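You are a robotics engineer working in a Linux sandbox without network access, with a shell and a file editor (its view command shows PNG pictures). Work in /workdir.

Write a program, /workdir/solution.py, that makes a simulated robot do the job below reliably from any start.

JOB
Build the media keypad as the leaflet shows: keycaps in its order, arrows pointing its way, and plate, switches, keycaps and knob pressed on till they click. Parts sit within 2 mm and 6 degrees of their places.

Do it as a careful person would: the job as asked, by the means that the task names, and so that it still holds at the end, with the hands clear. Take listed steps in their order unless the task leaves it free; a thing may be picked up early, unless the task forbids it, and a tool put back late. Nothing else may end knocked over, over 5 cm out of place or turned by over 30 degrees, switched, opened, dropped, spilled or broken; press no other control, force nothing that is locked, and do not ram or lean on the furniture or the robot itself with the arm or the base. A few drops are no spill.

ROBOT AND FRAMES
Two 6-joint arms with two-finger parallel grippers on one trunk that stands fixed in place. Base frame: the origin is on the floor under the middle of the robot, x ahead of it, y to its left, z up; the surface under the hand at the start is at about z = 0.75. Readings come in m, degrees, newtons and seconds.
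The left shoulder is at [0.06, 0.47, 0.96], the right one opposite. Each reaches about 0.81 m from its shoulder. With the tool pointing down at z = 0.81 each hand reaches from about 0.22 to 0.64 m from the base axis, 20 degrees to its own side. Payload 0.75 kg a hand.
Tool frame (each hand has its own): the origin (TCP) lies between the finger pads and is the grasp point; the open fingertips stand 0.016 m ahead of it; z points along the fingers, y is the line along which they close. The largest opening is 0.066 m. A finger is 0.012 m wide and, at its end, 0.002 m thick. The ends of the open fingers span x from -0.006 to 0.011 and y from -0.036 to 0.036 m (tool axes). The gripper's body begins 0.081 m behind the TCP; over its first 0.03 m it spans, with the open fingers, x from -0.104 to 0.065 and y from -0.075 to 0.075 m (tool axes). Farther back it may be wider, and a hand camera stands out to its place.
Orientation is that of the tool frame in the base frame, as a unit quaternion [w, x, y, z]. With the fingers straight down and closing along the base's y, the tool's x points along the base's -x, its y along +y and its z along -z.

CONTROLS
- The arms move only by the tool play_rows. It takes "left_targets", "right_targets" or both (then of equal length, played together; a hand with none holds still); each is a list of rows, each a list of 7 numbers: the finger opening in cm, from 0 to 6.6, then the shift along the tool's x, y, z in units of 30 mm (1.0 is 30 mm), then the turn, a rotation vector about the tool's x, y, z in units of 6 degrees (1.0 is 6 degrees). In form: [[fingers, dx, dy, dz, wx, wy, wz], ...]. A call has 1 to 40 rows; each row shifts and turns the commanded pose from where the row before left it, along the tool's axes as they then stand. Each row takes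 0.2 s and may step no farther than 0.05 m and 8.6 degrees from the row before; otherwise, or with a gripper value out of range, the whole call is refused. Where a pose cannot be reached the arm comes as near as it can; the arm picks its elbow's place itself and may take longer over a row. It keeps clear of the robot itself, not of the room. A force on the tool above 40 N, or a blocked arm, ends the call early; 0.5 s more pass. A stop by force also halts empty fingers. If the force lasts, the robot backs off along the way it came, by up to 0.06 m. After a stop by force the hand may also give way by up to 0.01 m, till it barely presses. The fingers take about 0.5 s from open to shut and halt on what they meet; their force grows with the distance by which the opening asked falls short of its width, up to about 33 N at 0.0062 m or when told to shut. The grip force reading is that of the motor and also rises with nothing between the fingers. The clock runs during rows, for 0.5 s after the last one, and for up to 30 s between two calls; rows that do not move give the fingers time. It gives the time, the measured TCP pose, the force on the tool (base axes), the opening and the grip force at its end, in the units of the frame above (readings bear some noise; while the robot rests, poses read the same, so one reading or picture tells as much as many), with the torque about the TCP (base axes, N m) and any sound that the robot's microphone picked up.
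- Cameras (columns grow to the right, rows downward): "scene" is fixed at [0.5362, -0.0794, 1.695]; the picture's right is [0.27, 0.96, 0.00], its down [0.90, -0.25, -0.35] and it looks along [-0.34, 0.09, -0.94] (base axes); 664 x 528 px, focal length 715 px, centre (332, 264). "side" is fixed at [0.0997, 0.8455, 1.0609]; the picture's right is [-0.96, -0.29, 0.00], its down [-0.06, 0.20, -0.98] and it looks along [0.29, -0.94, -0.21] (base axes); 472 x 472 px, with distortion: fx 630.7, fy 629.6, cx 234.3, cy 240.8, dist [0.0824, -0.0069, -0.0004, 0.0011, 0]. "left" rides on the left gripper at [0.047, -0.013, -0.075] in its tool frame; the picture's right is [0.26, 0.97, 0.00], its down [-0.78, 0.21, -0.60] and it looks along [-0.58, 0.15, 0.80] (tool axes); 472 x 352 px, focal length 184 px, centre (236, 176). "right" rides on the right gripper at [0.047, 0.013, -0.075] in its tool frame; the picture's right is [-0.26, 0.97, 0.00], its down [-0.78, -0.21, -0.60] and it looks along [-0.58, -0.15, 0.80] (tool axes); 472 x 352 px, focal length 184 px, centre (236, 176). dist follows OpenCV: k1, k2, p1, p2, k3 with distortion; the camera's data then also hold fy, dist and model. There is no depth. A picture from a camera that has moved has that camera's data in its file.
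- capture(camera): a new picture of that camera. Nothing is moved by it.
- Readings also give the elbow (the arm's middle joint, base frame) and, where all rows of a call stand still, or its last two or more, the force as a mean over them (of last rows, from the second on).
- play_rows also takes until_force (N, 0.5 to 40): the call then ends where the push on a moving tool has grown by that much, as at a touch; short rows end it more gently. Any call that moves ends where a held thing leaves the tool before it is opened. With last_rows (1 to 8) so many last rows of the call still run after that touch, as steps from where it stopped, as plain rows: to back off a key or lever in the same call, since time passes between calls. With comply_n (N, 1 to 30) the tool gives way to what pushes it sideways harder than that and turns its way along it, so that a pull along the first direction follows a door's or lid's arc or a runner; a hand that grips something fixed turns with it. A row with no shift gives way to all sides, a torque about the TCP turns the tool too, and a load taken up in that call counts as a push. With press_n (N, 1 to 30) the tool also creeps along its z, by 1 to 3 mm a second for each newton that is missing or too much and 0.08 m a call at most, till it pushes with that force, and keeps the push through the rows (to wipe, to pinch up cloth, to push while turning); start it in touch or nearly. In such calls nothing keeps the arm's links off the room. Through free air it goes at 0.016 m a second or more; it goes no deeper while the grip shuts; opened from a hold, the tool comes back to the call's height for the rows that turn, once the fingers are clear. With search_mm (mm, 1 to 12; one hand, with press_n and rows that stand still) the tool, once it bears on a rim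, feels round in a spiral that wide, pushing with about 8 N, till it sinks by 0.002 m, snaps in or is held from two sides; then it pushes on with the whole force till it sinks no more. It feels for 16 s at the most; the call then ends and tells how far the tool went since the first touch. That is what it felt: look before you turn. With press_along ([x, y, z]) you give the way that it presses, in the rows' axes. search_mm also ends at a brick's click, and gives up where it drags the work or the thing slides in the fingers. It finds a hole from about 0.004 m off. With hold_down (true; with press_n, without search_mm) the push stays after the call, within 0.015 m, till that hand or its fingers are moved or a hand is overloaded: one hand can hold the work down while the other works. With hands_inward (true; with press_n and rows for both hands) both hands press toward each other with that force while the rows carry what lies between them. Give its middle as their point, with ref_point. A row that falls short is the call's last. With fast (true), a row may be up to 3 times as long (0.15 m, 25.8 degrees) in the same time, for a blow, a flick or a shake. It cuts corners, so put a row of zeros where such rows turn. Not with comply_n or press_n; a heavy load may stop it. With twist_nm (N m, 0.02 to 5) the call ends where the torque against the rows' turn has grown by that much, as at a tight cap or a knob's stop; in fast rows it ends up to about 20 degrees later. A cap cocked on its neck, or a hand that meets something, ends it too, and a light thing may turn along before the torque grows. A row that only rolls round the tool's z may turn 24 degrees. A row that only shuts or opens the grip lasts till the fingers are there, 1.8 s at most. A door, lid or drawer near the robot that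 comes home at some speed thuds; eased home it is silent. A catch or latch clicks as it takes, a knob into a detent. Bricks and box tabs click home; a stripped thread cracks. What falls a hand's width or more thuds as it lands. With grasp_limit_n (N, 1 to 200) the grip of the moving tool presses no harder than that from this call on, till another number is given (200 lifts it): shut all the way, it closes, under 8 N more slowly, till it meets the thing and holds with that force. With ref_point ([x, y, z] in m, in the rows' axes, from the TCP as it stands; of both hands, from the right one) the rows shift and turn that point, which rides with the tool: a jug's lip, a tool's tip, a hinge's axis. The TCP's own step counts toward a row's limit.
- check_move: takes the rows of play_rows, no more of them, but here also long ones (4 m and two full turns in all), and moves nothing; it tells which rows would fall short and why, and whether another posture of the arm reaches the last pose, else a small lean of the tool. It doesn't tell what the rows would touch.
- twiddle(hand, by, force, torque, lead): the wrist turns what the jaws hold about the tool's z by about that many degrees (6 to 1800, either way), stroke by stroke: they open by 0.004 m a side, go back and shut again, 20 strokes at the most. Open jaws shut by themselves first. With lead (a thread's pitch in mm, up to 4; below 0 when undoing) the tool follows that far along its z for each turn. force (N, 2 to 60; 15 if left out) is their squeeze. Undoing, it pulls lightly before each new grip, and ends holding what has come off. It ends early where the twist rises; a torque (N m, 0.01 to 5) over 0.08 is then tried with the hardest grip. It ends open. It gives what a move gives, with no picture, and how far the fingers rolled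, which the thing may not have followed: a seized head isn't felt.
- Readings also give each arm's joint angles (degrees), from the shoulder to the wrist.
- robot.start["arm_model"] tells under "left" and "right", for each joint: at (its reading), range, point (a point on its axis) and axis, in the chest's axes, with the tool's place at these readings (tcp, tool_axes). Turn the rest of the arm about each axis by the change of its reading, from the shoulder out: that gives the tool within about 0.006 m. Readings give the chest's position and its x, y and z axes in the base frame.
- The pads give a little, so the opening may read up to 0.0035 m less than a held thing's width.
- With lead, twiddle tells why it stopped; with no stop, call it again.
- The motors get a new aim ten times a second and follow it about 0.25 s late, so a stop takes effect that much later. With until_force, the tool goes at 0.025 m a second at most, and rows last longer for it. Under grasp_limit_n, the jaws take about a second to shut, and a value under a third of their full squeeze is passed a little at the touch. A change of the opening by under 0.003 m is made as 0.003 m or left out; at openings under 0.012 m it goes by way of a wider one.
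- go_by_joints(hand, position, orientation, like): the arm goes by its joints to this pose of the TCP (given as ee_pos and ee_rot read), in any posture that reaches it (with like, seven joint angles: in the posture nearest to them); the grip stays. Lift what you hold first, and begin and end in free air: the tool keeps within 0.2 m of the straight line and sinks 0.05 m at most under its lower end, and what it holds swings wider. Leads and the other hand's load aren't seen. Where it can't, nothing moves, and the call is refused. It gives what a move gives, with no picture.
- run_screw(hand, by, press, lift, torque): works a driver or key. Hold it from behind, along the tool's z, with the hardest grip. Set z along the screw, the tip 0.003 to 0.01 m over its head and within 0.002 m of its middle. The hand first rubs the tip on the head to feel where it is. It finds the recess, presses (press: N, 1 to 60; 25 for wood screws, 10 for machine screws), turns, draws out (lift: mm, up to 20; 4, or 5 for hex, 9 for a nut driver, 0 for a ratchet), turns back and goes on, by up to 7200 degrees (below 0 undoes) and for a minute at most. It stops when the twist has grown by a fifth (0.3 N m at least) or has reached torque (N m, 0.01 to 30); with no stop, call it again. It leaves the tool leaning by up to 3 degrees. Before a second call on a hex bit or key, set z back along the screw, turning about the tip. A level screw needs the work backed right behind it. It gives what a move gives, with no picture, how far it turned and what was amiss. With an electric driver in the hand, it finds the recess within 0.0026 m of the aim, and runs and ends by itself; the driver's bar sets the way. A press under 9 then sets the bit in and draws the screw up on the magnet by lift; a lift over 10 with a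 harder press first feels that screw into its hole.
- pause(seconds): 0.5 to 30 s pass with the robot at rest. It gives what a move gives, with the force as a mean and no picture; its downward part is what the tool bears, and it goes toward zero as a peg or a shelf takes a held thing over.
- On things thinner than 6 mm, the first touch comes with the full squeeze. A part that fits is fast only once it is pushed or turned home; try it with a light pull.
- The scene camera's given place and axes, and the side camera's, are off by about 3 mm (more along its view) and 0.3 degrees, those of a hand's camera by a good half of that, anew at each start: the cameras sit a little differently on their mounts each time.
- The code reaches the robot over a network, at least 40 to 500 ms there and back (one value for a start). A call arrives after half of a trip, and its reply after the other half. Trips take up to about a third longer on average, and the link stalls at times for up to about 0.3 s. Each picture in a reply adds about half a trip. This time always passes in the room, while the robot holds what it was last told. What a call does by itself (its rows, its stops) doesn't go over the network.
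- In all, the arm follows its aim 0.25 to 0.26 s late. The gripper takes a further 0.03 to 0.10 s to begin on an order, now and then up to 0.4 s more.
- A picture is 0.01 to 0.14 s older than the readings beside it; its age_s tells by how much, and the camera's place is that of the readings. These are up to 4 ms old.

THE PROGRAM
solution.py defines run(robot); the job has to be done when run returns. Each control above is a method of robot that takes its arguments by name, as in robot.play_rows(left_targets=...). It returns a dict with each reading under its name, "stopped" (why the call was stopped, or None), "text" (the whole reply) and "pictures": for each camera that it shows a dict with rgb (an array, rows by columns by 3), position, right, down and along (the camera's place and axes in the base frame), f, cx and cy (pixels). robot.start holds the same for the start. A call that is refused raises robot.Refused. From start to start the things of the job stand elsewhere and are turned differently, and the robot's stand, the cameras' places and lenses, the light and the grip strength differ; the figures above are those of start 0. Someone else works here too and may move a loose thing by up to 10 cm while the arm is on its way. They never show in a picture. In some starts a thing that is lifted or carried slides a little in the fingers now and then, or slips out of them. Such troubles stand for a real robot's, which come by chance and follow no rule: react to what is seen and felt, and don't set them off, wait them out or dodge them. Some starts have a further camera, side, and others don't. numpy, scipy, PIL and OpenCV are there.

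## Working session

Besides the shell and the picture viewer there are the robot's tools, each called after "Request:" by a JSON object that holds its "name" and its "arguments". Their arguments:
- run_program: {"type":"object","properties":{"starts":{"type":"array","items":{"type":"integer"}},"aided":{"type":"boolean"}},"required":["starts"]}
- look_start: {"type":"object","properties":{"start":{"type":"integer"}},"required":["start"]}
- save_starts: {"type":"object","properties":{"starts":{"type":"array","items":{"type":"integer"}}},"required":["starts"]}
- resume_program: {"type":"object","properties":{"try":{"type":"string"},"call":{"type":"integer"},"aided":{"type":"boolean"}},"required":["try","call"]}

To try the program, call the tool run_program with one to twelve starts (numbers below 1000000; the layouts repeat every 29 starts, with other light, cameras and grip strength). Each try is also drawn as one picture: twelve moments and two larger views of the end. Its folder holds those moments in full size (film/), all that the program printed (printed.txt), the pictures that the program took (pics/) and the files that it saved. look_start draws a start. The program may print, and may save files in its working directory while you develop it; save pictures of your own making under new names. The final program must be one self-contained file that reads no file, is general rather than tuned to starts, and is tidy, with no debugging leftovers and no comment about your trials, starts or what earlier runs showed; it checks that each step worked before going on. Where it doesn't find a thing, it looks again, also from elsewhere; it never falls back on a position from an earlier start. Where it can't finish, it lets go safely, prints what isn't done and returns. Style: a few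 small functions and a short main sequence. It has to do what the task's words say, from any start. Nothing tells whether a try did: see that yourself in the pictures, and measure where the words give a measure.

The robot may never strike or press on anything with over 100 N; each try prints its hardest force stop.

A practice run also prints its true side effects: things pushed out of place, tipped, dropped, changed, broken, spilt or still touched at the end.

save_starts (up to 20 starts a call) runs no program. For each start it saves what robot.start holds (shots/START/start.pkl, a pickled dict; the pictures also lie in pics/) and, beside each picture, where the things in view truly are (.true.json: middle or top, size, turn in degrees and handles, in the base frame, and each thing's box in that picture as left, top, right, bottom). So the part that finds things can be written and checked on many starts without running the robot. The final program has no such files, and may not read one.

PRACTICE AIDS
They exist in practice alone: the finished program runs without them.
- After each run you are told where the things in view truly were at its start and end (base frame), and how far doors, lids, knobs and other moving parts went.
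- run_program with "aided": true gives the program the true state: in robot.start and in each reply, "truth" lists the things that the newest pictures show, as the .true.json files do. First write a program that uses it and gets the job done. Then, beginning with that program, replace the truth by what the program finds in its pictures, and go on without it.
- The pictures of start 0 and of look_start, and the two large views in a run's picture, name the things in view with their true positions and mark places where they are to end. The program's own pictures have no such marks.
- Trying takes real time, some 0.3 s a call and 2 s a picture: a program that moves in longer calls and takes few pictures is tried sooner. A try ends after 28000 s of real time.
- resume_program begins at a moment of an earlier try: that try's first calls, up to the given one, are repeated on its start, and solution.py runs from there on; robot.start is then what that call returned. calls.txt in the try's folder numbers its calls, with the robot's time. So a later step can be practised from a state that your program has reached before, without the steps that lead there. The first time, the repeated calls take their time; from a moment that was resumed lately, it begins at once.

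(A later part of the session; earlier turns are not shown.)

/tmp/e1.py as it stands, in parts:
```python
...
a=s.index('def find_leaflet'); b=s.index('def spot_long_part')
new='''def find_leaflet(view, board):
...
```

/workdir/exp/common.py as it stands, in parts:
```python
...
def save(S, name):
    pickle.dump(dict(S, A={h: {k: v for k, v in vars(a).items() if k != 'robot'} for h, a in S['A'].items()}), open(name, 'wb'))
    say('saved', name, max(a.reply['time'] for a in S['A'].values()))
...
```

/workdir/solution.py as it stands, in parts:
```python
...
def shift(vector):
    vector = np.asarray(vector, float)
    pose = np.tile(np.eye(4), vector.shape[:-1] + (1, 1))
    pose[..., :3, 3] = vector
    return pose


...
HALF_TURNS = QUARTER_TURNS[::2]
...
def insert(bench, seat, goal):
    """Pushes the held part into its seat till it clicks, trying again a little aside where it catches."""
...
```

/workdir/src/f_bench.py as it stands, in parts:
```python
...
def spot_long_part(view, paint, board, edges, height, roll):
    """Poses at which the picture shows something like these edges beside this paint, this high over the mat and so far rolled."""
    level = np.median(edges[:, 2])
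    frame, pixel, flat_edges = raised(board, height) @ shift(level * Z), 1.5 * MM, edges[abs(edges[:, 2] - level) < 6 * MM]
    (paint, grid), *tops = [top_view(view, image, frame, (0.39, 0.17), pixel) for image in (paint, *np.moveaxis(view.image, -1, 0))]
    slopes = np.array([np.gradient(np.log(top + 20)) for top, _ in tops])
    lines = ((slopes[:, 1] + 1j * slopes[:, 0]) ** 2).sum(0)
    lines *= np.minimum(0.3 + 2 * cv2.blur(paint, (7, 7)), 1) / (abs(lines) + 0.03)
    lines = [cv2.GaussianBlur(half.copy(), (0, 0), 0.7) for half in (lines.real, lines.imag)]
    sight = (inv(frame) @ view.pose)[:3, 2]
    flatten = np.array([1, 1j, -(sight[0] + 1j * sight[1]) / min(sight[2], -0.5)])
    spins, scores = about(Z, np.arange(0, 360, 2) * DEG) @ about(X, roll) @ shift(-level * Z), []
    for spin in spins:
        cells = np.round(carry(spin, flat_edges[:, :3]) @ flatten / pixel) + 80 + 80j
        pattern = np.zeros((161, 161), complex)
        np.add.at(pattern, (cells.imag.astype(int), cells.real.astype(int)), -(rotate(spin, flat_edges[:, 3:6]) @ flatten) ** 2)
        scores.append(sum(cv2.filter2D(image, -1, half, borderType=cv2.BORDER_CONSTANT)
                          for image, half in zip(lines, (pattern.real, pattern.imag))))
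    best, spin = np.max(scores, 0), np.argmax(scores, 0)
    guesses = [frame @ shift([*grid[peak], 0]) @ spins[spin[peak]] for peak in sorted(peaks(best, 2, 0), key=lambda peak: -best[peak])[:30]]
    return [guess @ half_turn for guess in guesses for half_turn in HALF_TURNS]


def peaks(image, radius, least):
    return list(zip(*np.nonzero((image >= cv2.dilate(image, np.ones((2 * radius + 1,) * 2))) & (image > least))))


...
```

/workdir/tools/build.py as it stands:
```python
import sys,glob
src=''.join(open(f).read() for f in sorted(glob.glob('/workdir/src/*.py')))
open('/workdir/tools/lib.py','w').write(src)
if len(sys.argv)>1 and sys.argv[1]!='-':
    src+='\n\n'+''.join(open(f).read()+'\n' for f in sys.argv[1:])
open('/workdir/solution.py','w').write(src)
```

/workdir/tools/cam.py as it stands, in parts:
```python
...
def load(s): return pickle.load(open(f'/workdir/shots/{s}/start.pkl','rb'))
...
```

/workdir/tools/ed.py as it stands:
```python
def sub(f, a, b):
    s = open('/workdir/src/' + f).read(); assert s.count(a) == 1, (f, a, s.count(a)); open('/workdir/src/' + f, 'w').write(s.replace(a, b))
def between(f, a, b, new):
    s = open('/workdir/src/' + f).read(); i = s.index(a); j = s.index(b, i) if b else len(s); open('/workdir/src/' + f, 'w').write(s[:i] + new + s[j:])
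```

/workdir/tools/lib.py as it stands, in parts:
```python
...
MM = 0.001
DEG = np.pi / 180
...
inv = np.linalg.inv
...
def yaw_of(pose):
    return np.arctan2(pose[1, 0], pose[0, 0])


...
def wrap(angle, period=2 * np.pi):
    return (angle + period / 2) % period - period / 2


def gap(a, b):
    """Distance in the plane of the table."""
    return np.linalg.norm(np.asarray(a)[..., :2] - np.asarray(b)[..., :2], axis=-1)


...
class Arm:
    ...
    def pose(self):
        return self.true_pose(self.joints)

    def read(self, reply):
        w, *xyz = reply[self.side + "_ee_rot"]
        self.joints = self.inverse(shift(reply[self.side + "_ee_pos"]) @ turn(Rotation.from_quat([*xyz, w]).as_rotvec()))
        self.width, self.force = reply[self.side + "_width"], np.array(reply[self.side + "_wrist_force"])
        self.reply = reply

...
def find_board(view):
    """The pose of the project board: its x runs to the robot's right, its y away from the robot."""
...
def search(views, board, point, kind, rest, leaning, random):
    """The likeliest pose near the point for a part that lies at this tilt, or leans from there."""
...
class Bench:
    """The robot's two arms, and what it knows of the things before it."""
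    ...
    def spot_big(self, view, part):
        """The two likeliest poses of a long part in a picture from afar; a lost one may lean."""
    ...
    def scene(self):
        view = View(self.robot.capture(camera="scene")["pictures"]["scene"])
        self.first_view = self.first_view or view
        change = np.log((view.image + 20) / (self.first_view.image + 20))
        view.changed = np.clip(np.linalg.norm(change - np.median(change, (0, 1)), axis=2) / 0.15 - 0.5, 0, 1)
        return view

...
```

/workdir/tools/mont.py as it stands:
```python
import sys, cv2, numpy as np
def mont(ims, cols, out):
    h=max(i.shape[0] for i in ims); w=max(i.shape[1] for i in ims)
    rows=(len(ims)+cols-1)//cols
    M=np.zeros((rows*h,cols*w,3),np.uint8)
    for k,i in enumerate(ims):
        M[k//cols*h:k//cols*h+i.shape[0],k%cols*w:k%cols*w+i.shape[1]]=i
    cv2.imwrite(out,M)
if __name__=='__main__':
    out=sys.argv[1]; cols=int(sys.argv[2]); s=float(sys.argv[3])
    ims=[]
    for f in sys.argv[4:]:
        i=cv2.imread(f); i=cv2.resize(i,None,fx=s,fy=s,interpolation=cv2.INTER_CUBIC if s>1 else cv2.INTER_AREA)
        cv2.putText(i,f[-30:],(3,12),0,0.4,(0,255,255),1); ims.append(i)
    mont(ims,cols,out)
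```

```bash
cd /workdir/tools; cat dv.py | head -30; python3 - <<'E'
import sys
sys.path.insert(0,'/workdir/tools')
from ed import *
sub('f_bench.py','''    guesses = [frame @ shift([*grid[peak], 0]) @ spins[spin[peak]] for peak in sorted(peaks(best, 2, 0), key=lambda peak: -best[peak])[:30]]
    return [guess @ half_turn for guess in guesses for half_turn in HALF_TURNS]
''','''    dense, sparse = [sorted(peaks(best, radius, 0), key=lambda peak: -best[peak]) for radius in (2, 20)]
    guesses = [frame @ shift([*grid[peak], 0]) @ spins[spin[peak]] for peak in sorted({*dense[:30], *sparse[:12]})]
    return [guess @ half_turn for guess in guesses for half_turn in HALF_TURNS]
''')
E
cd /workdir; python3 tools/build.py >/dev/null; cp bak/solution_102.py solution.py; cd tools; time python3 t_551.py | head -34; grep -n "def overviews" -A75 ../src/k_handle.py | cut -c1-170
```

```text
from lib import *
import pickle,types,sys,time
from mont import mont
np.set_printoptions(precision=2,suppress=True,linewidth=170)
def arms(log):
    A={}
    for h in ('left','right'):
        A[h]=Arm(types.SimpleNamespace(start=log['start']),h); A[h].error=log['err'][h]
    return A
def bgr(v): return np.ascontiguousarray(v.image[...,::-1].clip(0,255).astype(np.uint8))
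def zoom(pic,c,r,size):
    s=size/(2*r); M=np.array([[s,0,-s*(c[0]-.5-r)-.5],[0,s,-s*(c[1]-.5-r)-.5]])
    im=cv2.warpAffine(np.ascontiguousarray(pic[...,::-1]).clip(0,255).astype(np.uint8),M,(size,size),flags=cv2.INTER_CUBIC)
    return im,lambda p:(np.asarray(p)-c+r)*s
def dots(im,P,col=(255,0,255),r=1):
    for p in P: cv2.circle(im,(int(p[0]*8-4),int(p[1]*8-4)),r*8,col,-1,cv2.LINE_AA,3)
homes [0.29 0.26 0.77] [0.38 0.26 0.77]
switch plate [0.295, 0.255, 0.771] -90.0
    [293. 271. 769.] -90 q 0.73 paint 0.96
    [293. 272. 769.] 90 q 0.68 paint 0.96
    [293. 254. 769.] -90 q 0.61 paint 0.81
    [293. 254. 769.] 90 q 0.58 paint 0.81
    [293. 285. 769.] -90 q 0.54 paint 0.92
    [293. 303. 769.] 90 q 0.55 paint 0.85
    [293. 285. 769.] 90 q 0.50 paint 0.92
    [293. 304. 769.] -90 q 0.50 paint 0.85
 -> [293. 271. 769.] -90 True
circuit [0.385, 0.255, 0.779] -90.0
    [383. 270. 769.] 90 q 0.54 paint 0.87
    [383. 270. 769.] -90 q 0.52 paint 0.88
    [383. 292. 769.] 90 q 0.44 paint 0.70
    [383. 256. 769.] 90 q 0.37 paint 0.85
    [383. 248. 769.] -90 q 0.38 paint 0.82
    [384. 249. 769.] 91 q 0.38 paint 0.81
    [383. 292. 769.] -90 q 0.42 paint 0.70
    [383. 281. 769.] 90 q 0.40 paint 0.75
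 -> [383. 270. 769.] 90 True
keypad case [0.351, 0.094, 0.774] 3.0
    [350. 106. 761.] -177 q 0.62 paint 0.71
    [350. 106. 761.] 3 q 0.60 paint 0.71
    [292. 268. 761.] -90 q 0.49 paint 0.96
    [292. 268. 761.] 90 q 0.48 paint 0.96
    [292. 253. 761.] 90 q 0.46 paint 0.81
    [292. 253. 761.] -90 q 0.46 paint 0.81
    [293. 303. 761.] 90 q 0.37 paint 0.85
    [292. 231. 761.] -90 q 0.41 paint 0.70
 -> [350. 106. 761.] -177 False
cam [ 0.11 -0.77  1.09] [ 0.25  0.92 -0.29]
board [0.34 0.07 0.76] -89.84587199007719 []
n guesses 72
43:def overviews(bench, arms):
44-    """Pictures of the whole table, each searched for loose parts: the scene camera's, then those of these hands."""
45-    yield bench.survey()
46-    for arm in arms:
47-        for x, y in itertools.product((-230, -100, 30) if arm is bench.left else (290, 160), (-55, 55)):
48-            yield bench.note_loose(look_at(bench, bench.use(arm), carry(bench.board, np.array([x, y, 0]) * MM), 100))
49-
50-
51-def find(bench, kind, count=1):
52-    """A loose part of this kind whose pose is known. It looks on till it has seen `count` of them."""
53-    for _ in itertools.chain([None], overviews(bench, bench.arms)):
54-        for _ in range(20):
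55-            known, unknown = [[thing for thing in bench.loose if thing.kind is wanted] for wanted in (kind, None)]
56-            if len(known) >= count and known[-1].pose is not None:
57-                return known[-1]
58-            if len(known) >= count:
59-                inspect(bench, known[-1])
60-            elif unknown:               # glare can hide a colour, so it may be any of them
61-                inspect(bench, max(unknown, key=lambda thing: resemblance(kind, thing.paints)))
62-    raise Missing(f"a {kind.name} is missing")
63-
64-
65-def measure_held(arm, view):
66-    """Brings the pose of the held small part up to date from this picture, and checks which way its mark points."""
67-    arm.check_hold()
68-    kind, guess, fits = arm.part, arm.pose @ arm.held, []
69-    frame = moved_to(arm.pose, centre(kind, guess))
70-    for swings, spread, doubt in (([0], (1.5, 0.7, 1, 2, 4, 2), 0), ([-20, 0, 20], (3, 1, 2, 3, 6, 3), 0.05)):
71-        for swing, (turned, alias) in itertools.product(swings, enumerate(kind.aliases)):
72-            pose, quality = locate(view, kind.edges, frame @ about(Y, swing * DEG) @ inv(frame) @ guess @ alias, spread, frame)
73-            fits.append((quality - doubt - 0.04 * bool(turned), pose))
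74-        score, pose = max(fits, key=lambda fit: fit[0])
75-        if score > 0.3:
76-            break
77-    arm.held = inv(arm.pose) @ pose
78-
79-
80-def reach_for(bench, arm, thing, grasp, width):
81-    """Puts the open fingers around the part; gives the part's pose as it was seen last."""
82-    arm.grip = width + 10 * MM
83-    travel(bench.use(arm), backed(thing.pose @ grasp, APPROACH), bench.relief())
84-    view = bench.note_loose(arm.look(), thing.point)
85-    pose, quality = locate(view, thing.kind.edges, thing.pose, (2.5, 2.5, 0.2, 1, 1, 3), shift(thing.point))
86-    if quality < 0.15 or thing not in bench.loose:
87-        raise Trouble(f"the {thing.kind.name} is no longer where it was")
88-    arm.grip, goal = width, pose @ grasp
89-    arm.shunned.append(goal)
90-    arm.slide(backed(goal, 15), 5 * MM)
91-    arm.settle(backed(goal, 12), goal[:3, 2], MM)
92-    unloaded = arm.force[2]
93-    arm.slide(goal, 3 * MM)
94-    miss = (inv(arm.pose) @ goal)[:3, 3] / MM
95-    if miss[2] > 2.5 and arm.force[2] > unloaded + 6:
96-        raise Trouble(f"the fingers met something on their way to the {thing.kind.name}")
97-    if np.linalg.norm(miss) > 1.2:
98-        arm.play([arm.aim + np.clip(arm.joints_for(goal) - arm.joints, -0.5 * DEG, 0.5 * DEG)])
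99-    bench.loose.remove(thing)
100-    return pose
101-
102-
103-def pick_up(bench, arm, thing, grasp):
104-    kind, pose = thing.kind, reach_for(bench, arm, thing, grasp, opening(thing.kind))
105-    first = arm.pose
106-    for deeper in (1.8, 3.3, 4.8) * (kind is SWITCH):
107-        arm.set_grip(0)
108-        if arm.width > 14.25 * MM:          # else the fingers are on its sloping lid, from where it can shoot out
109-            break
110-        arm.set_grip(opening(kind))
111-        arm.slide(backed(first, -deeper), MM)
112-    arm.take(kind, pose, kind.width, kind.middle * MM * Z)
113-    arm.slide(raised(backed(arm.pose, 10), 20))
114-    measure_held(arm, arm.look())
115-
116-
117-def set_down(bench, arm):
118-    """Sets the held part down on a free spot, turned as far toward upright as the hand can; gives it as a loose thing."""
real	0m12.342s
user	0m12.835s
sys	0m0.660s
```

```bash
cd /workdir; python3 tools/build.py exp/trace.py; cd tools; ls ../runs/*/pics.pkl | wc -l; ls ../runs/*/pics.pkl | sed 's/.*runs.\([0-9]*\)_.*/\1/' | sort -u | tr '\n' ' '; cat > t_spot4.py <<'E'
from dv import *
import glob,os,json,re
from PIL import Image
from multiprocessing import Pool
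import lib
st=pickle.load(open('/workdir/shots/0/start.pkl','rb'))
def one(d):
    truth=None
    if os.path.exists(d+'/pics.pkl'):
        tag,pic,C,T,w,truth,fits,side=pickle.load(open(d+'/pics.pkl','rb'))[0]
        if tag!='scene' or 'get_ready' not in open(d+'/out.txt').read(): return
    else:
        f=d+'/pics/006_scene.png'
        if not os.path.exists(f): return
        pic=dict(json.load(open(f[:-3]+'json')),rgb=np.array(Image.open(f).convert('RGB')))
    b=Bench(types.SimpleNamespace(start=st)); b.robot.capture=lambda camera:{'pictures':{'scene':pic}}; v=b.scene()
    b.board,_=find_board(v); b.plate.home,b.circuit.home=b.board@shift(np.array([[-195,-45,8],[-195,45,8]])*MM); out=[]
    for p,n in zip(b.big,('switch plate','circuit','keypad case')):
        p.pose,_=b.spot_big(v,p); r=inv(b.board)@p.pose
        out.append((round(r[0,3]/MM),round(r[1,3]/MM),round(yaw_of(r)/DEG)))
        if truth:
            t=[t for t in truth if n in t['name']][0]
            e=gap(p.pose[:3,3],t['centre'])/MM; y=wrap(yaw_of(p.pose)-t['yaw']*DEG,np.pi if n=='keypad case' else 2*np.pi)/DEG
            if e>11 or abs(y)>4: out.append('BAD %s %.0f %.0f'%(n,e,y))
    n=int(re.search(r'start(\d+)',d)[1])
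    print(d[14:],n%29,out,flush=True)
D={}
for d in sorted(glob.glob('/workdir/runs/*_start*')): 
    if os.path.exists(d+'/pics.pkl') or os.path.exists(d+'/pics/006_scene.png'): D[d.split('start')[1]]=d
print(len(D),flush=True)
list(Pool(2).imap(one,sorted(D.values(),reverse=True)))
E
(OMP_NUM_THREADS=1 OPENBLAS_NUM_THREADS=1 nice timeout 420 python3 t_spot4.py > ../tmp/spot4.txt 2>&1 &) ; sleep 1
```

```text
151
013 014 015 016 017 018 019 020 021 022 023 024 025 026 027 028 029 031 032 033 036 037 044 045 050 051 053 054 055 056 057 062 063 064 065 066 072 073 074 075 076 077 080 086 087 088 091 100 101 104 105 
```

Request:
{"name": "run_program", "arguments": {"starts": [551], "aided": true}}

```text
start 551: the program ran to its end; ended at 1880 s after 1330 calls; force stops 0; side effects: none; picture: runs/106_start551/film.png
truly, at the start (base frame, m): keypad case middle [0.351, 0.094, 0.774], turned 3.0 degrees; keypad circuit board middle [0.385, 0.255, 0.779], turned -90.0 degrees; switch plate middle [0.295, 0.255, 0.771], turned -90.0 degrees; key switch middle [0.256, -0.157, 0.768], turned -98.0 degrees; key switch middle [0.247, 0.016, 0.768], turned 154.0 degrees; key switch middle [0.226, 0.127, 0.757], turned 175.0 degrees; key switch middle [0.223, -0.247, 0.757], turned 48.0 degrees; key switch middle [0.462, -0.039, 0.757], turned 90.0 degrees; keycap middle [0.415, -0.104, 0.765], turned 30.0 degrees; keycap middle [0.416, -0.053, 0.765], turned -170.0 degrees; keycap middle [0.349, -0.014, 0.765], turned 167.0 degrees; keycap middle [0.436, 0.017, 0.765], turned 20.0 degrees; keycap middle [0.229, -0.044, 0.762], turned -109.0 degrees; knurled knob middle [0.309, -0.234, 0.769], turned -143.0 degrees; project board middle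 [0.34, 0.06, 0.759], turned -90.0 degrees; leaflet middle [0.568, 0.06, 0.883], turned -90.0 degrees
truly, at the end (base frame, m): keypad case middle [0.35, 0.099, 0.774], turned 4.0 degrees; keypad circuit board middle [0.349, 0.1, 0.79], turned -176.0 degrees; switch plate middle [0.35, 0.099, 0.784], turned -176.0 degrees; key switch middle [0.327, 0.098, 0.789], turned 5.0 degrees; key switch middle [0.346, 0.099, 0.789], turned -86.0 degrees; key switch middle [0.384, 0.102, 0.789], turned -176.0 degrees; key switch middle [0.365, 0.101, 0.789], turned -86.0 degrees; key switch middle [0.403, 0.103, 0.789], turned -176.0 degrees; keycap middle [0.403, 0.103, 0.797], turned -176.0 degrees; keycap middle [0.384, 0.102, 0.797], turned -175.0 degrees; keycap middle [0.365, 0.101, 0.797], turned -176.0 degrees; keycap middle [0.346, 0.099, 0.797], turned -86.0 degrees; keycap middle [0.327, 0.098, 0.797], turned -86.0 degrees; knurled knob middle [0.297, 0.096, 0.796], turned 28.0 degrees; ruler middle [0.25, 0.538, 0.751], turned -91.0 degrees; steel parts dish middle [0.388, 0.449, 0.771], turned 1.0 degrees
#56 the circuit board is no longer where it was
#80 the circuit board is no longer where it was
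#101 the circuit board is no longer where it was
#228 the plate does not lie on its pins
end #1330
```

```bash
cd /workdir; python3 tools/build.py; diff solution.py bak/solution_102.py; wc -l tmp/spot4.txt; grep -c BAD tmp/spot4.txt; grep BAD tmp/spot4.txt; grep -v BAD tmp/spot4.txt | sort -k2,2n | cut -c1-100 | head -130
```

```text
764,765c764
<     dense, sparse = [sorted(peaks(best, radius, 0), key=lambda peak: -best[peak]) for radius in (2, 20)]
<     guesses = [frame @ shift([*grid[peak], 0]) @ spins[spin[peak]] for peak in sorted({*dense[:30], *sparse[:12]})]
---
>     guesses = [frame @ shift([*grid[peak], 0]) @ spins[spin[peak]] for peak in sorted(peaks(best, 2, 0), key=lambda peak: -best[peak])[:30]]
82 tmp/spot4.txt
1
105_start551 0 [(-205, -44, 0), 'BAD switch plate 17 0', (-203, 46, -180), 'BAD circuit 15 -180', (-39, 12, -88), 'BAD keypad case 12 -0']


                                  ~~~~~~~~~~~~~~~~~~~~~~~~~~~~~~~~~~~~~^^^
                    ~~~~^^^^^^^^^^^^^^^
    list(Pool(2).imap(one,sorted(D.values(),reverse=True)))
    raise value
    result = (True, func(*args, **kwds))
    tag,pic,C,T,w,truth,fits,side=pickle.load(open(d+'/pics.pkl','rb'))[0]
    ~~~~^^^^^^^^^^^^^^^^^^^^^^^^^^^^^^^^^^^^^^^^^^^^^^^^^^^
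  File "/workdir/tools/t_spot4.py", line 10, in one
  File "/workdir/tools/t_spot4.py", line 31, in <module>
"""
"""
104_start1044 0 [(-196, -44, 0), (-196, 45, 0), (-36, 12, -87)]
105_start522 0 [(-195, -45, 0), (-195, 45, 0), (-34, 12, -87)]
105_start580 0 [(-195, -45, 0), (-195, 45, 0), (-34, 12, 93)]
105_start609 0 [(-194, -45, 0), (-193, 44, 0), (-33, 11, -87)]
105_start638 0 [(-194, -45, 0), (-194, 45, 0), (-33, 12, 93)]
105_start667 0 [(-195, -45, 0), (-195, 45, 0), (-34, 11, -87)]
105_start696 0 [(-196, -45, 0), (-195, 45, 0), (-35, 12, -87)]
105_start725 0 [(-196, -45, 0), (-195, 45, 0), (-35, 11, 93)]
119
IndexError: list index out of range
IndexError: list index out of range
The above exception was the direct cause of the following exception:
Traceback (most recent call last):
Traceback (most recent call last):
multiprocessing.pool.RemoteTraceback: 
103_start1045 1 [(-195, -45, 0), (-194, 45, 0), (-29, -43, 122)]
103_start1046 2 [(-196, -45, 0), (-195, 45, 0), (17, 64, -10)]
103_start1047 3 [(-195, -45, 0), (-195, 45, 0), (-15, 4, 21)]
080_start412 6 [(-195, -45, 0), (-195, 45, 0), (-69, 22, 84)]
100_start501 8 [(-195, -45, 0), (-195, 44, 0), (-41, -23, -72)]
100_start502 9 [(-195, -45, 0), (-195, 45, 0), (-50, 5, 67)]
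102_start1024 9 [(-194, -45, 0), (-194, 45, 0), (-50, 5, -113)]
077_start416 10 [(-195, -45, 0), (-195, 45, 0), (-13, -20, 85)]
100_start503 10 [(-195, -45, 0), (-195, 45, 0), (-14, -20, 85)]
102_start1025 10 [(-196, -46, 0), (-197, 43, 0), (-17, -20, -94)]
080_start417 11 [(-195, -45, 0), (-196, 44, 0), (-1, 55, 0)]
100_start504 11 [(-195, -45, 0), (-194, 45, 0), (0, 55, -180)]
102_start1026 11 [(-196, -45, 0), (-196, 45, 0), (-1, 56, 0)]
100_start505 12 [(-195, -45, 0), (-195, 45, 0), (0, 54, 180)]
102_start1027 12 [(-194, -46, 0), (-195, 45, 0), (3, 54, -180)]
080_start419 13 [(-196, -45, 0), (-196, 45, 0), (-42, 0, -97)]
100_start506 13 [(-196, -45, 0), (-196, 44, 0), (-42, 1, -96)]
102_start1028 13 [(-195, -45, 0), (-196, 44, 0), (-43, 1, -96)]
080_start420 14 [(-195, -45, 0), (-196, 44, 0), (-19, -72, 179)]
100_start507 14 [(-195, -45, 0), (-195, 45, 0), (-18, -72, 179)]
102_start1029 14 [(-196, -45, 0), (-197, 44, 0), (-21, -73, -1)]
100_start508 15 [(-200, -44, 0), (-200, 47, 0), (-42, -6, -102)]
102_start1030 15 [(-195, -45, 0), (-195, 45, 0), (-39, -7, -102)]
091_start1002 16 [(-194, -45, 0), (-194, 45, 0), (-17, -65, -15)]
091_start2017 16 [(-195, -45, 0), (-194, 45, 0), (-17, -63, 165)]
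091_start2046 16 [(-195, -45, 0), (-196, 44, 0), (-19, -63, -14)]
091_start2075 16 [(-195, -45, 0), (-195, 45, 0), (-17, -63, 165)]
091_start2104 16 [(-198, -45, 0), (-198, 46, 0), (-19, -63, -15)]
100_start509 16 [(-190, -45, 0), (-190, 43, 0), (-13, -64, -14)]
102_start1031 16 [(-198, -45, 0), (-198, 45, 0), (-20, -63, 165)]
100_start510 17 [(-196, -45, 0), (-196, 45, 0), (-58, -4, 94)]
102_start1032 17 [(-196, -45, 0), (-195, 45, 0), (-57, -3, 94)]
080_start424 18 [(-194, -45, 0), (-193, 45, 0), (15, -61, -45)]
101_start511 18 [(-198, -45, 0), (-198, 45, 0), (13, -60, 136)]
102_start1033 18 [(-194, -45, 0), (-194, 45, 0), (15, -60, -45)]
080_start425 19 [(-195, -45, 0), (-195, 45, 0), (0, 55, 180)]
101_start512 19 [(-195, -45, 0), (-195, 45, 0), (2, 56, 180)]
102_start1034 19 [(-195, -45, 0), (-195, 45, 0), (1, 56, 180)]
091_start1006 20 [(-196, -45, 0), (-196, 45, 0), (-38, -5, -97)]
101_start513 20 [(-195, -45, 0), (-195, 45, 0), (-37, -4, -97)]
102_start1035 20 [(-195, -45, 0), (-195, 45, 0), (-37, -4, -97)]
101_start514 21 [(-195, -45, 0), (-195, 45, 0), (-21, -48, -131)]
103_start1036 21 [(-195, -45, 0), (-195, 45, 0), (-21, -48, -131)]
103_start1037 22 [(-196, -45, 0), (-196, 45, 0), (0, 56, 0)]
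103_start1038 23 [(-196, -46, 0), (-197, 44, 0), (-27, 11, 118)]
075_start401 24 [(-194, -45, 0), (-194, 45, 0), (-58, -3, 104)]
103_start1039 24 [(-195, -45, 0), (-195, 45, 0), (-59, -3, -76)]
103_start1040 25 [(-196, -45, 0), (-196, 45, 0), (-64, 16, -89)]
103_start1041 26 [(-195, -45, 0), (-195, 45, 0), (-44, -13, 85)]
103_start1042 27 [(-197, -46, 0), (-197, 45, 0), (-20, 4, 66)]
103_start1043 28 [(-195, -45, 0), (-195, 45, 0), (1, 54, 180)]
```

View /workdir/runs/106_start551/film.png

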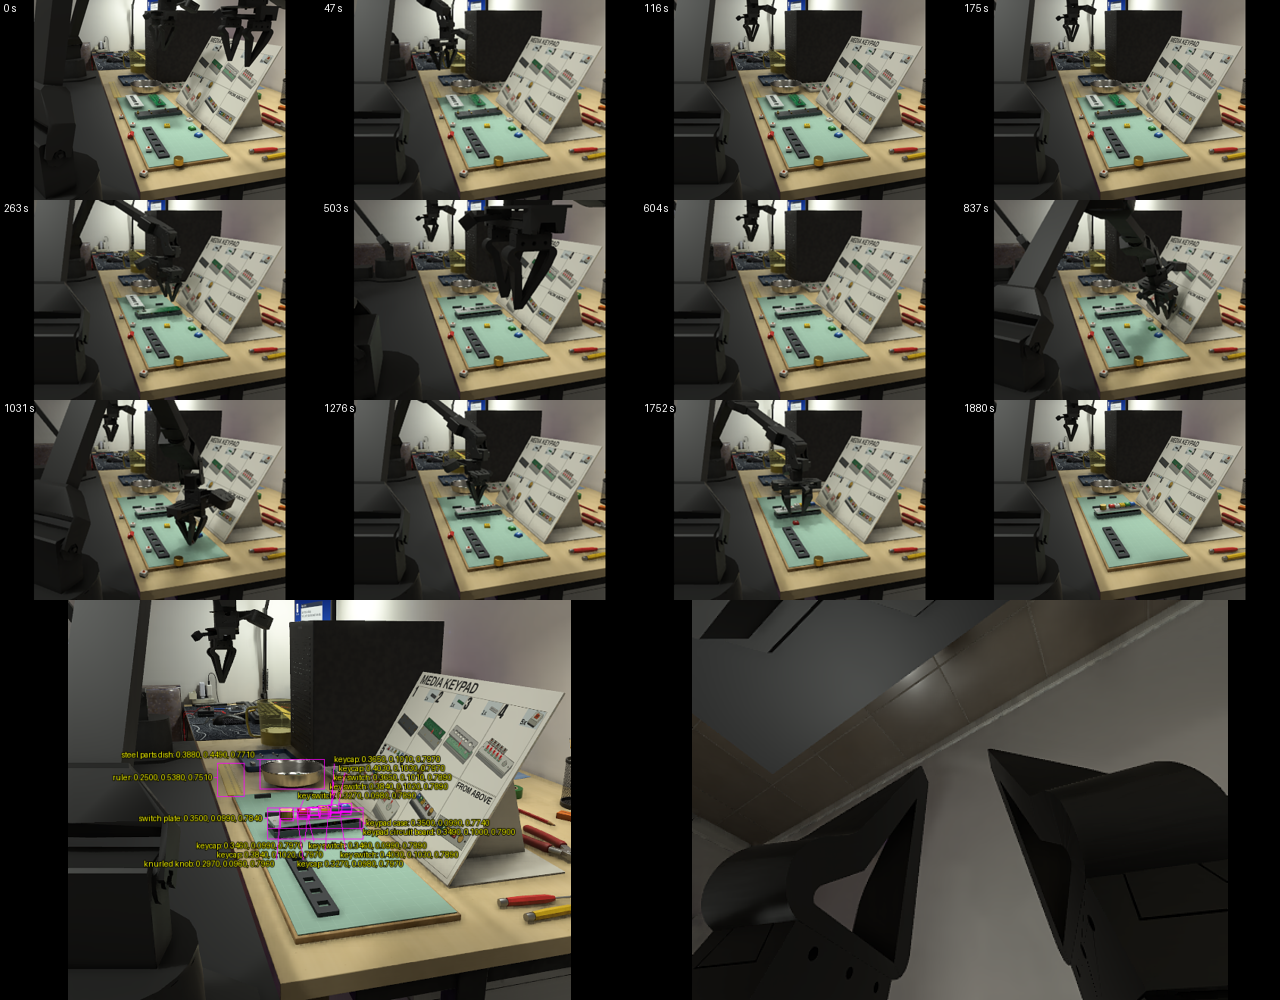

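```bash
cd /workdir; pkill -f t_spot4.py; cp solution.py bak/solution_107.py; cp -r src bak/src_107; python3 -m py_compile solution.py && grep -c -i -E "SPY|pickle|truth|open\(" solution.py; grep -c "_start" tmp/spot4.txt
```

```text
2
60
```

Request:
{"name": "run_program", "arguments": {"starts": [1048,1049,1050,1051,1052,1053]}}

```text
start 1048: the program ran to its end; ended at 1222 s after 891 calls; force stops 0; side effects: none; picture: runs/107_start1048/film.png
truly, at the start (base frame, m): keypad case middle [0.408, 0.062, 0.774], turned 32.0 degrees; keypad circuit board middle [0.425, 0.269, 0.779], turned -88.0 degrees; switch plate middle [0.335, 0.265, 0.771], turned -88.0 degrees; key switch middle [0.289, -0.067, 0.768], turned 174.0 degrees; key switch middle [0.312, -0.191, 0.768], turned 168.0 degrees; key switch middle [0.481, -0.1, 0.768], turned 12.0 degrees; key switch middle [0.49, -0.211, 0.768], turned -9.0 degrees; key switch middle [0.498, -0.144, 0.768], turned -90.0 degrees; keycap middle [0.435, -0.038, 0.765], turned 72.0 degrees; keycap middle [0.376, -0.053, 0.765], turned -61.0 degrees; keycap middle [0.417, -0.102, 0.765], turned 46.0 degrees; keycap middle [0.443, -0.247, 0.754], turned 8.0 degrees; keycap middle [0.492, -0.061, 0.765], turned 30.0 degrees; knurled knob middle [0.37, -0.243, 0.76], turned 1.0 degrees; project board middle [0.387, 0.072, 0.759], turned -88.0 degrees; leaflet middle [0.618, 0.06, 0.883], turned -90.0 degrees
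truly, at the end (base frame, m): keypad case middle [0.406, 0.064, 0.774], turned 32.0 degrees; keypad circuit board middle [0.406, 0.064, 0.79], turned -148.0 degrees; switch plate middle [0.406, 0.064, 0.784], turned -148.0 degrees; key switch middle [0.452, 0.093, 0.789], turned -58.0 degrees; key switch middle [0.388, 0.052, 0.789], turned -58.0 degrees; key switch middle [0.436, 0.083, 0.789], turned 122.0 degrees; key switch middle [0.404, 0.062, 0.789], turned 32.0 degrees; key switch middle [0.42, 0.072, 0.789], turned 32.0 degrees; keycap middle [0.452, 0.093, 0.797], turned -149.0 degrees; keycap middle [0.436, 0.083, 0.797], turned -148.0 degrees; keycap middle [0.42, 0.072, 0.797], turned -148.0 degrees; keycap middle [0.404, 0.062, 0.797], turned 121.0 degrees; keycap middle [0.388, 0.052, 0.797], turned 32.0 degrees; knurled knob middle [0.362, 0.036, 0.796], turned -14.0 degrees; ruler middle [0.311, 0.572, 0.751], turned -93.0 degrees; steel parts dish middle [0.43, 0.46, 0.771], turned 0.0 degrees

start 1049: the program ran to its end; ended at 864 s after 622 calls; force stops 0; side effects: none; picture: runs/107_start1049/film.png
truly, at the start (base frame, m): keypad case middle [0.48, 0.098, 0.774], turned 157.0 degrees; keypad circuit board middle [0.535, 0.305, 0.779], turned -90.0 degrees; switch plate middle [0.445, 0.305, 0.771], turned -90.0 degrees; key switch middle [0.402, -0.136, 0.768], turned 61.0 degrees; key switch middle [0.572, -0.202, 0.757], turned 43.0 degrees; key switch middle [0.391, -0.028, 0.768], turned 148.0 degrees; key switch middle [0.588, -0.054, 0.768], turned 33.0 degrees; key switch middle [0.586, 0.071, 0.768], turned -84.0 degrees; keycap middle [0.5, -0.12, 0.765], turned -90.0 degrees; keycap middle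 [0.474, -0.01, 0.765], turned 151.0 degrees; keycap middle [0.391, -0.065, 0.765], turned -109.0 degrees; keycap middle [0.484, -0.169, 0.765], turned 69.0 degrees; keycap middle [0.574, -0.011, 0.765], turned -173.0 degrees; knurled knob middle [0.512, -0.056, 0.769], turned 2.0 degrees; project board middle [0.49, 0.11, 0.759], turned -90.0 degrees
truly, at the end (base frame, m): keypad case middle [0.461, 0.143, 0.774], turned -133.0 degrees; keypad circuit board middle [0.491, 0.128, 0.785], turned 31.0 degrees; switch plate middle [0.498, 0.116, 0.775], turned 41.0 degrees; key switch middle [0.402, -0.136, 0.768], turned 61.0 degrees; key switch middle [0.572, -0.202, 0.757], turned 43.0 degrees; key switch middle [0.391, -0.028, 0.768], turned 148.0 degrees; key switch middle [0.588, -0.054, 0.768], turned 33.0 degrees; key switch middle [0.586, 0.071, 0.768], turned -84.0 degrees; keycap middle [0.5, -0.12, 0.765], turned -90.0 degrees; keycap middle [0.474, -0.01, 0.765], turned 151.0 degrees; keycap middle [0.391, -0.065, 0.765], turned -109.0 degrees; keycap middle [0.484, -0.169, 0.765], turned 69.0 degrees; keycap middle [0.574, -0.011, 0.765], turned -173.0 degrees; knurled knob middle [0.512, -0.056, 0.769], turned 2.0 degrees; ruler middle [0.395, 0.623, 0.751], turned -89.0 degrees; steel parts dish middle [0.53, 0.51, 0.771], turned 0.0 degrees
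Stopped, as the left hand cannot get at the plate. Not done: the plate, switch 1, switch 2, switch 3, switch 4, switch 5, the blue keycap, the green keycap, the yellow keycap, the white keycap, the red keycap, the knob

start 1050: the program ran to its end; ended at 1251 s after 808 calls; force stops 0; side effects: none; picture: runs/107_start1050/film.png
truly, at the start (base frame, m): keypad case middle [0.361, 0.129, 0.774], turned 174.0 degrees; keypad circuit board middle [0.385, 0.255, 0.779], turned -90.0 degrees; switch plate middle [0.295, 0.255, 0.771], turned -90.0 degrees; key switch middle [0.238, -0.094, 0.768], turned -22.0 degrees; key switch middle [0.213, -0.158, 0.757], turned -7.0 degrees; key switch middle [0.239, 0.018, 0.768], turned -154.0 degrees; key switch middle [0.437, -0.187, 0.768], turned -46.0 degrees; key switch middle [0.262, -0.198, 0.768], turned -73.0 degrees; keycap middle [0.387, -0.221, 0.765], turned 140.0 degrees; keycap middle [0.442, -0.065, 0.765], turned 162.0 degrees; keycap middle [0.311, -0.091, 0.765], turned 66.0 degrees; keycap middle [0.303, 0.027, 0.765], turned 156.0 degrees; keycap middle [0.344, 0.029, 0.765], turned -78.0 degrees; knurled knob middle [0.407, -0.044, 0.769], turned 93.0 degrees; project board middle [0.34, 0.06, 0.759], turned -90.0 degrees; leaflet middle [0.568, 0.06, 0.883], turned -90.0 degrees
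truly, at the end (base frame, m): keypad case middle [0.359, 0.132, 0.774], turned 175.0 degrees; keypad circuit board middle [0.359, 0.132, 0.79], turned 175.0 degrees; switch plate middle [0.359, 0.132, 0.784], turned 175.0 degrees; key switch middle [0.375, 0.13, 0.789], turned 175.0 degrees; key switch middle [0.413, 0.127, 0.789], turned -5.0 degrees; key switch middle [0.337, 0.134, 0.789], turned -96.0 degrees; key switch middle [0.394, 0.129, 0.789], turned 85.0 degrees; key switch middle [0.356, 0.132, 0.789], turned 175.0 degrees; keycap middle [0.413, 0.127, 0.797], turned 174.0 degrees; keycap middle [0.394, 0.129, 0.797], turned 175.0 degrees; keycap middle [0.375, 0.13, 0.797], turned 174.0 degrees; keycap middle [0.356, 0.132, 0.797], turned -5.0 degrees; keycap middle [0.337, 0.134, 0.797], turned 86.0 degrees; knurled knob middle [0.307, 0.136, 0.796], turned -116.0 degrees; steel parts dish middle [0.373, 0.449, 0.771], turned 1.0 degrees; ruler middle [0.242, 0.589, 0.751], turned -91.0 degrees

start 1051: the program ran to its end; ended at 1787 s after 1127 calls; force stops 0; side effects: none; picture: runs/107_start1051/film.png
truly, at the start (base frame, m): keypad case middle [0.435, 0.08, 0.774], turned 15.0 degrees; keypad circuit board middle [0.485, 0.255, 0.779], turned -90.0 degrees; switch plate middle [0.395, 0.255, 0.771], turned -90.0 degrees; key switch middle [0.483, 0.008, 0.768], turned 9.0 degrees; key switch middle [0.429, -0.207, 0.768], turned 143.0 degrees; key switch middle [0.476, -0.167, 0.768], turned 74.0 degrees; key switch middle [0.511, -0.041, 0.768], turned 164.0 degrees; key switch middle [0.42, -0.014, 0.768], turned 117.0 degrees; keycap middle [0.56, -0.099, 0.754], turned 0.0 degrees; keycap middle [0.46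, -0.103, 0.765], turned -54.0 degrees; keycap middle [0.532, 0.009, 0.765], turned 21.0 degrees; keycap middle [0.497, -0.265, 0.754], turned -58.0 degrees; keycap middle [0.343, -0.085, 0.765], turned 69.0 degrees; knurled knob middle [0.385, -0.221, 0.769], turned 117.0 degrees; project board middle [0.44, 0.06, 0.759], turned -90.0 degrees; precision screwdriver middle [0.673, -0.222, 0.756], turned -6.0 degrees
truly, at the end (base frame, m): keypad case middle [0.408, 0.094, 0.774], turned -133.0 degrees; keypad circuit board middle [0.407, 0.094, 0.79], turned -133.0 degrees; switch plate middle [0.408, 0.094, 0.784], turned -133.0 degrees; key switch middle [0.445, 0.133, 0.789], turned -43.0 degrees; key switch middle [0.405, 0.092, 0.789], turned 47.0 degrees; key switch middle [0.419, 0.105, 0.789], turned 47.0 degrees; key switch middle [0.432, 0.119, 0.789], turned -43.0 degrees; key switch middle [0.392, 0.078, 0.789], turned 47.0 degrees; keycap middle [0.445, 0.133, 0.797], turned -133.0 degrees; keycap middle [0.432, 0.119, 0.797], turned -132.0 degrees; keycap middle [0.419, 0.105, 0.797], turned -134.0 degrees; keycap middle [0.405, 0.092, 0.797], turned -134.0 degrees; keycap middle [0.392, 0.078, 0.797], turned 46.0 degrees; knurled knob middle [0.372, 0.056, 0.796], turned 159.0 degrees; ruler middle [0.357, 0.577, 0.751], turned -89.0 degrees; steel parts dish middle [0.471, 0.446, 0.771], turned 0.0 degrees

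start 1052: the program ran to its end; ended at 1207 s after 776 calls; force stops 0; side effects: none; picture: runs/107_start1052/film.png
truly, at the start (base frame, m): keypad case middle [0.306, 0.196, 0.774], turned -162.0 degrees; keypad circuit board middle [0.375, 0.35, 0.779], turned -90.0 degrees; switch plate middle [0.285, 0.351, 0.771], turned -90.0 degrees; key switch middle [0.406, 0.105, 0.768], turned -66.0 degrees; key switch middle [0.237, 0.072, 0.768], turned 155.0 degrees; key switch middle [0.323, 0.123, 0.768], turned -108.0 degrees; key switch middle [0.36, -0.121, 0.768], turned -45.0 degrees; key switch middle [0.43, -0.055, 0.768], turned -45.0 degrees; keycap middle [0.359, 0.053, 0.765], turned 158.0 degrees; keycap middle [0.228, -0.092, 0.765], turned -178.0 degrees; keycap middle [0.37, -0.006, 0.765], turned 89.0 degrees; keycap middle [0.411, 0.042, 0.765], turned 180.0 degrees; keycap middle [0.272, 0.126, 0.765], turned 83.0 degrees; knurled knob middle [0.265, -0.136, 0.769], turned 34.0 degrees; leaflet middle [0.568, 0.16, 0.883], turned -90.0 degrees; precision screwdriver middle [0.573, -0.121, 0.756], turned -6.0 degrees
truly, at the end (base frame, m): keypad case middle [0.305, 0.198, 0.774], turned -163.0 degrees; keypad circuit board middle [0.305, 0.198, 0.79], turned 18.0 degrees; switch plate middle [0.305, 0.198, 0.784], turned 17.0 degrees; key switch middle [0.326, 0.204, 0.789], turned 108.0 degrees; key switch middle [0.253, 0.181, 0.789], turned -163.0 degrees; key switch middle [0.271, 0.187, 0.789], turned -163.0 degrees; key switch middle [0.308, 0.199, 0.789], turned -72.0 degrees; key switch middle [0.29, 0.193, 0.789], turned -73.0 degrees; keycap middle [0.253, 0.181, 0.797], turned 17.0 degrees;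 keycap middle [0.271, 0.187, 0.797], turned 16.0 degrees; keycap middle [0.29, 0.193, 0.797], turned 18.0 degrees; keycap middle [0.308, 0.199, 0.797], turned -73.0 degrees; keycap middle [0.326, 0.204, 0.797], turned 17.0 degrees; knurled knob middle [0.354, 0.213, 0.796], turned -158.0 degrees; steel parts dish middle [0.386, 0.551, 0.771], turned 2.0 degrees; ruler middle [0.252, 0.654, 0.751], turned -90.0 degrees

start 1053: the program ran to its end; ended at 1079 s after 826 calls; force stops 0; side effects: none; picture: runs/107_start1053/film.png
truly, at the start (base frame, m): keypad case middle [0.341, 0.114, 0.774], turned -21.0 degrees; keypad circuit board middle [0.377, 0.261, 0.779], turned -88.0 degrees; switch plate middle [0.287, 0.258, 0.771], turned -88.0 degrees; key switch middle [0.245, -0.011, 0.768], turned -48.0 degrees; key switch middle [0.348, 0.035, 0.768], turned 113.0 degrees; key switch middle [0.261, -0.062, 0.768], turned 54.0 degrees; key switch middle [0.319, -0.064, 0.768], turned 90.0 degrees; key switch middle [0.329, -0.245, 0.757], turned 7.0 degrees; keycap middle [0.322, -0.149, 0.765], turned -165.0 degrees; keycap middle [0.376, -0.202, 0.765], turned -101.0 degrees; keycap middle [0.362, -0.237, 0.761], turned 22.0 degrees; keycap middle [0.433, -0.22, 0.765], turned 176.0 degrees; keycap middle [0.439, 0.039, 0.765], turned -54.0 degrees; knurled knob middle [0.301, 0.005, 0.769], turned -46.0 degrees; project board middle [0.338, 0.064, 0.759], turned -88.0 degrees; leaflet middle [0.568, 0.06, 0.883], turned -90.0 degrees
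truly, at the end (base frame, m): keypad case middle [0.339, 0.117, 0.774], turned -22.0 degrees; keypad circuit board middle [0.339, 0.117, 0.79], turned -21.0 degrees; switch plate middle [0.339, 0.117, 0.784], turned -22.0 degrees; key switch middle [0.36, 0.109, 0.789], turned 68.0 degrees; key switch middle [0.289, 0.137, 0.789], turned -112.0 degrees; key switch middle [0.306, 0.13, 0.789], turned -112.0 degrees; key switch middle [0.324, 0.123, 0.789], turned 68.0 degrees; key switch middle [0.342, 0.116, 0.789], turned 69.0 degrees; keycap middle [0.289, 0.137, 0.797], turned -23.0 degrees; keycap middle [0.306, 0.13, 0.797], turned -22.0 degrees; keycap middle [0.324, 0.123, 0.797], turned -22.0 degrees; keycap middle [0.342, 0.116, 0.797], turned 69.0 degrees; keycap middle [0.36, 0.109, 0.797], turned 69.0 degrees; knurled knob middle [0.387, 0.098, 0.796], turned 43.0 degrees; ruler middle [0.239, 0.565, 0.751], turned -90.0 degrees; steel parts dish middle [0.38, 0.46, 0.771], turned 0.0 degrees
```

```bash
cd /workdir; grep -n -i -E "SPY|pickle|truth|open\(" solution.py | cut -c1-160; ls runs/107_start1049/pics | grep scene.png | tr '\n' ' '; sed -n 175,262p src/l_build.py | cut -c1-170; python3 - <<'E'
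from PIL import Image, ImageDraw
import glob,json,numpy as np
fs=sorted(glob.glob('runs/107_start1049/pics/*_scene.png'))
fs=fs[1:]
idx=sorted(set(np.linspace(0,len(fs)-1,min(20,len(fs))).round().astype(int)))
W=Image.new('RGB',(1500,1200))
for k,i in enumerate(idx):
    f=fs[i]; j=json.load(open(f[:-3]+'json')); im=Image.open(f).convert('RGB')
    d=np.array([0.48,0.17,0.77])-j['position']; z=d@j['along']; u=j['cx']+j['f']*(d@j['right'])/z; v=j['cy']+j['f']*(d@j['down'])/z; r=j['f']*0.2/z
    c=im.crop((int(u-r),int(v-r),int(u+r),int(v+r))).resize((300,300),Image.BICUBIC); ImageDraw.Draw(c).text((3,3),f.split('/')[-1][:3],fill=(255,0,255))
    W.paste(c,((k%5)*300,(k//5)*300))
W.save('tmp/a.png')
E
```

```text
1434:def move_into_the_open(bench, thing, arm, grasp, width):
1455:            move_into_the_open(bench, other, arm, grasp, width)
000_scene.png 006_scene.png 268_scene.png 418_scene.png 469_scene.png 477_scene.png 601_scene.png 622_scene.png 630_scene.png 639_scene.png 647_scene.png 656_scene.png 664_scene.png     place = take_big(bench, keypad, handy_places(bench, elsewhere), off_middle=off_middle)
    relief = bench.relief(without=keypad)
    x, y, height, yaw = np.mgrid[-200:201:25, -20:21:20, 70:101:15, 0:360:30].reshape(4, -1)
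    spots = carry(bench.board, np.c_[x, y, height] * MM)
    apart = gap(spots[:, None], carry(place, keypad.corners)).min(1) / MM
    for side in (-1, 1):
        points = np.vstack([hand_points(arm.width), carry(arm.held, keypad.corners)])
        poses = pointing_down(spots, yaw * DEG) @ about(X, side * np.array([[0], [25], [50], [70]]) * DEG)
        q = arm.joints_for(poses)
        able = ((q > LOWEST + np.array([0, 0, 32, 0, 30, 0]) * DEG) & (q < HIGHEST) & (abs(q - q[0]) < 2)).all((0, 2))
        able[able] = (relief.room(carry(raised(poses[1:, able], -12), points)) >= 3).all(0)
        best = np.argmax(999 * able + np.minimum(apart, 110) - height - abs(x) / 5 - abs(y) / 2)
        if able[best]:
            travel(arm, poses[0, best], relief)
            arm.play(arm.aim_for(q[[1, 2, 3, 3, 3, 3, 3, 3, 2, 1, 0], best]))
            measure_held_big(arm)
    lay_down(bench, keypad, place)
    bench.survey()


def back_on_stands(bench, part):
    if not part.on_stands():
        by_handle = (True, False) if part.hold > 0 else (True,)       # a thin part's sides give no hold on the mat
        lay_down(bench, part, take_big(bench, part, part.home @ HALF_TURNS, by_handle=by_handle))


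def put_on_pins(bench, part, base, places, entry):
    """Takes the part from its stands and lays it over the case's pins, at one of these places on the base."""
    place = take_big(bench, part, places, base)
    lay_down(bench, part, place, entry)
    measure_big(bench, part, bench.left.pose)
    if not part.lies_at(place):
        raise Trouble(f"the {part.name} does not lie on its pins")


# ---------------------------------------------------------------- building the keypad

def push_till_click(arm, most, clicks):
    """Pushes down with up to about `most` newtons till more than `clicks` were heard; gives the lowest z of the tool."""
    rest, levels = arm.joints, [arm.pose[2, 3]]
    with suppress(Stopped):
        for force in range(14, most + 1, 6):
            if arm.clicks <= clicks and np.ptp(levels) < 7 * MM:
                arm.push(rest, force, 3)
                levels.append(arm.pose[2, 3])
    arm.push(rest, 0)
    return min(levels)


def press_on(arm, top, width, force=56):
    """Presses on this spot with the fingertips this far apart; gives how many mm they sank below it, or 0 if it clicked."""
    poses, clicks = top @ HALF_TURNS @ gripping(0), arm.clicks
    goal = poses[np.argmin(abs(arm.joints_for(poses) - arm.joints).max(1))]
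    arm.slide(raised(goal, 14))
    arm.set_grip(width * MM)
    arm.settle(raised(goal, 7), -Z)
    arm.slide(goal, 2 * MM)
    lowest = push_till_click(arm, force, clicks)
    arm.slide(raised(goal, 20))
    return 0 if arm.clicks > clicks else (goal[2, 3] - lowest) / MM


def lifted(edges, height, x=0):
    return edges + np.pad([x * MM, 0, height * MM], (0, 13))


def fit_circuit_board(bench):
    back_on_stands(bench, bench.circuit)
    draw_keypad_near(bench)
    put_on_pins(bench, bench.circuit, bench.keypad, raised(HALF_TURNS, CIRCUIT_SEAT), PIN_TOP - CIRCUIT_SEAT)


def fit_plate(bench):
    arm, (plate, circuit, keypad) = bench.left, bench.big
    if not arm.clicks:
        back_on_stands(bench, plate)
        measure_big(bench, circuit, arm.pose)
        if not circuit.lies_at(raised(keypad.pose @ HALF_TURNS, CIRCUIT_SEAT)):
            fit_circuit_board(bench)
        put_on_pins(bench, plate, circuit, raised(HALF_TURNS[:1], PLATE_REST - CIRCUIT_SEAT), PIN_TOP - PLATE_REST)
        press_on(arm, raised(circuit.pose, PLATE_SEAT + 5 - CIRCUIT_SEAT), 28)
    if not arm.clicks:
        raise Trouble("the plate did not click")
    keypad.name, keypad.pose, keypad.edges = "keypad", raised(plate.pose, -PLATE_REST), lifted(PLATE_EDGES, PLATE_SEAT)
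    keypad.blocks += [(oblong(160, 46), PLATE_SEAT + 5), (disc(16, KNOB_X), CIRCUIT_SEAT + 20)]
    bench.big = [keypad]
```

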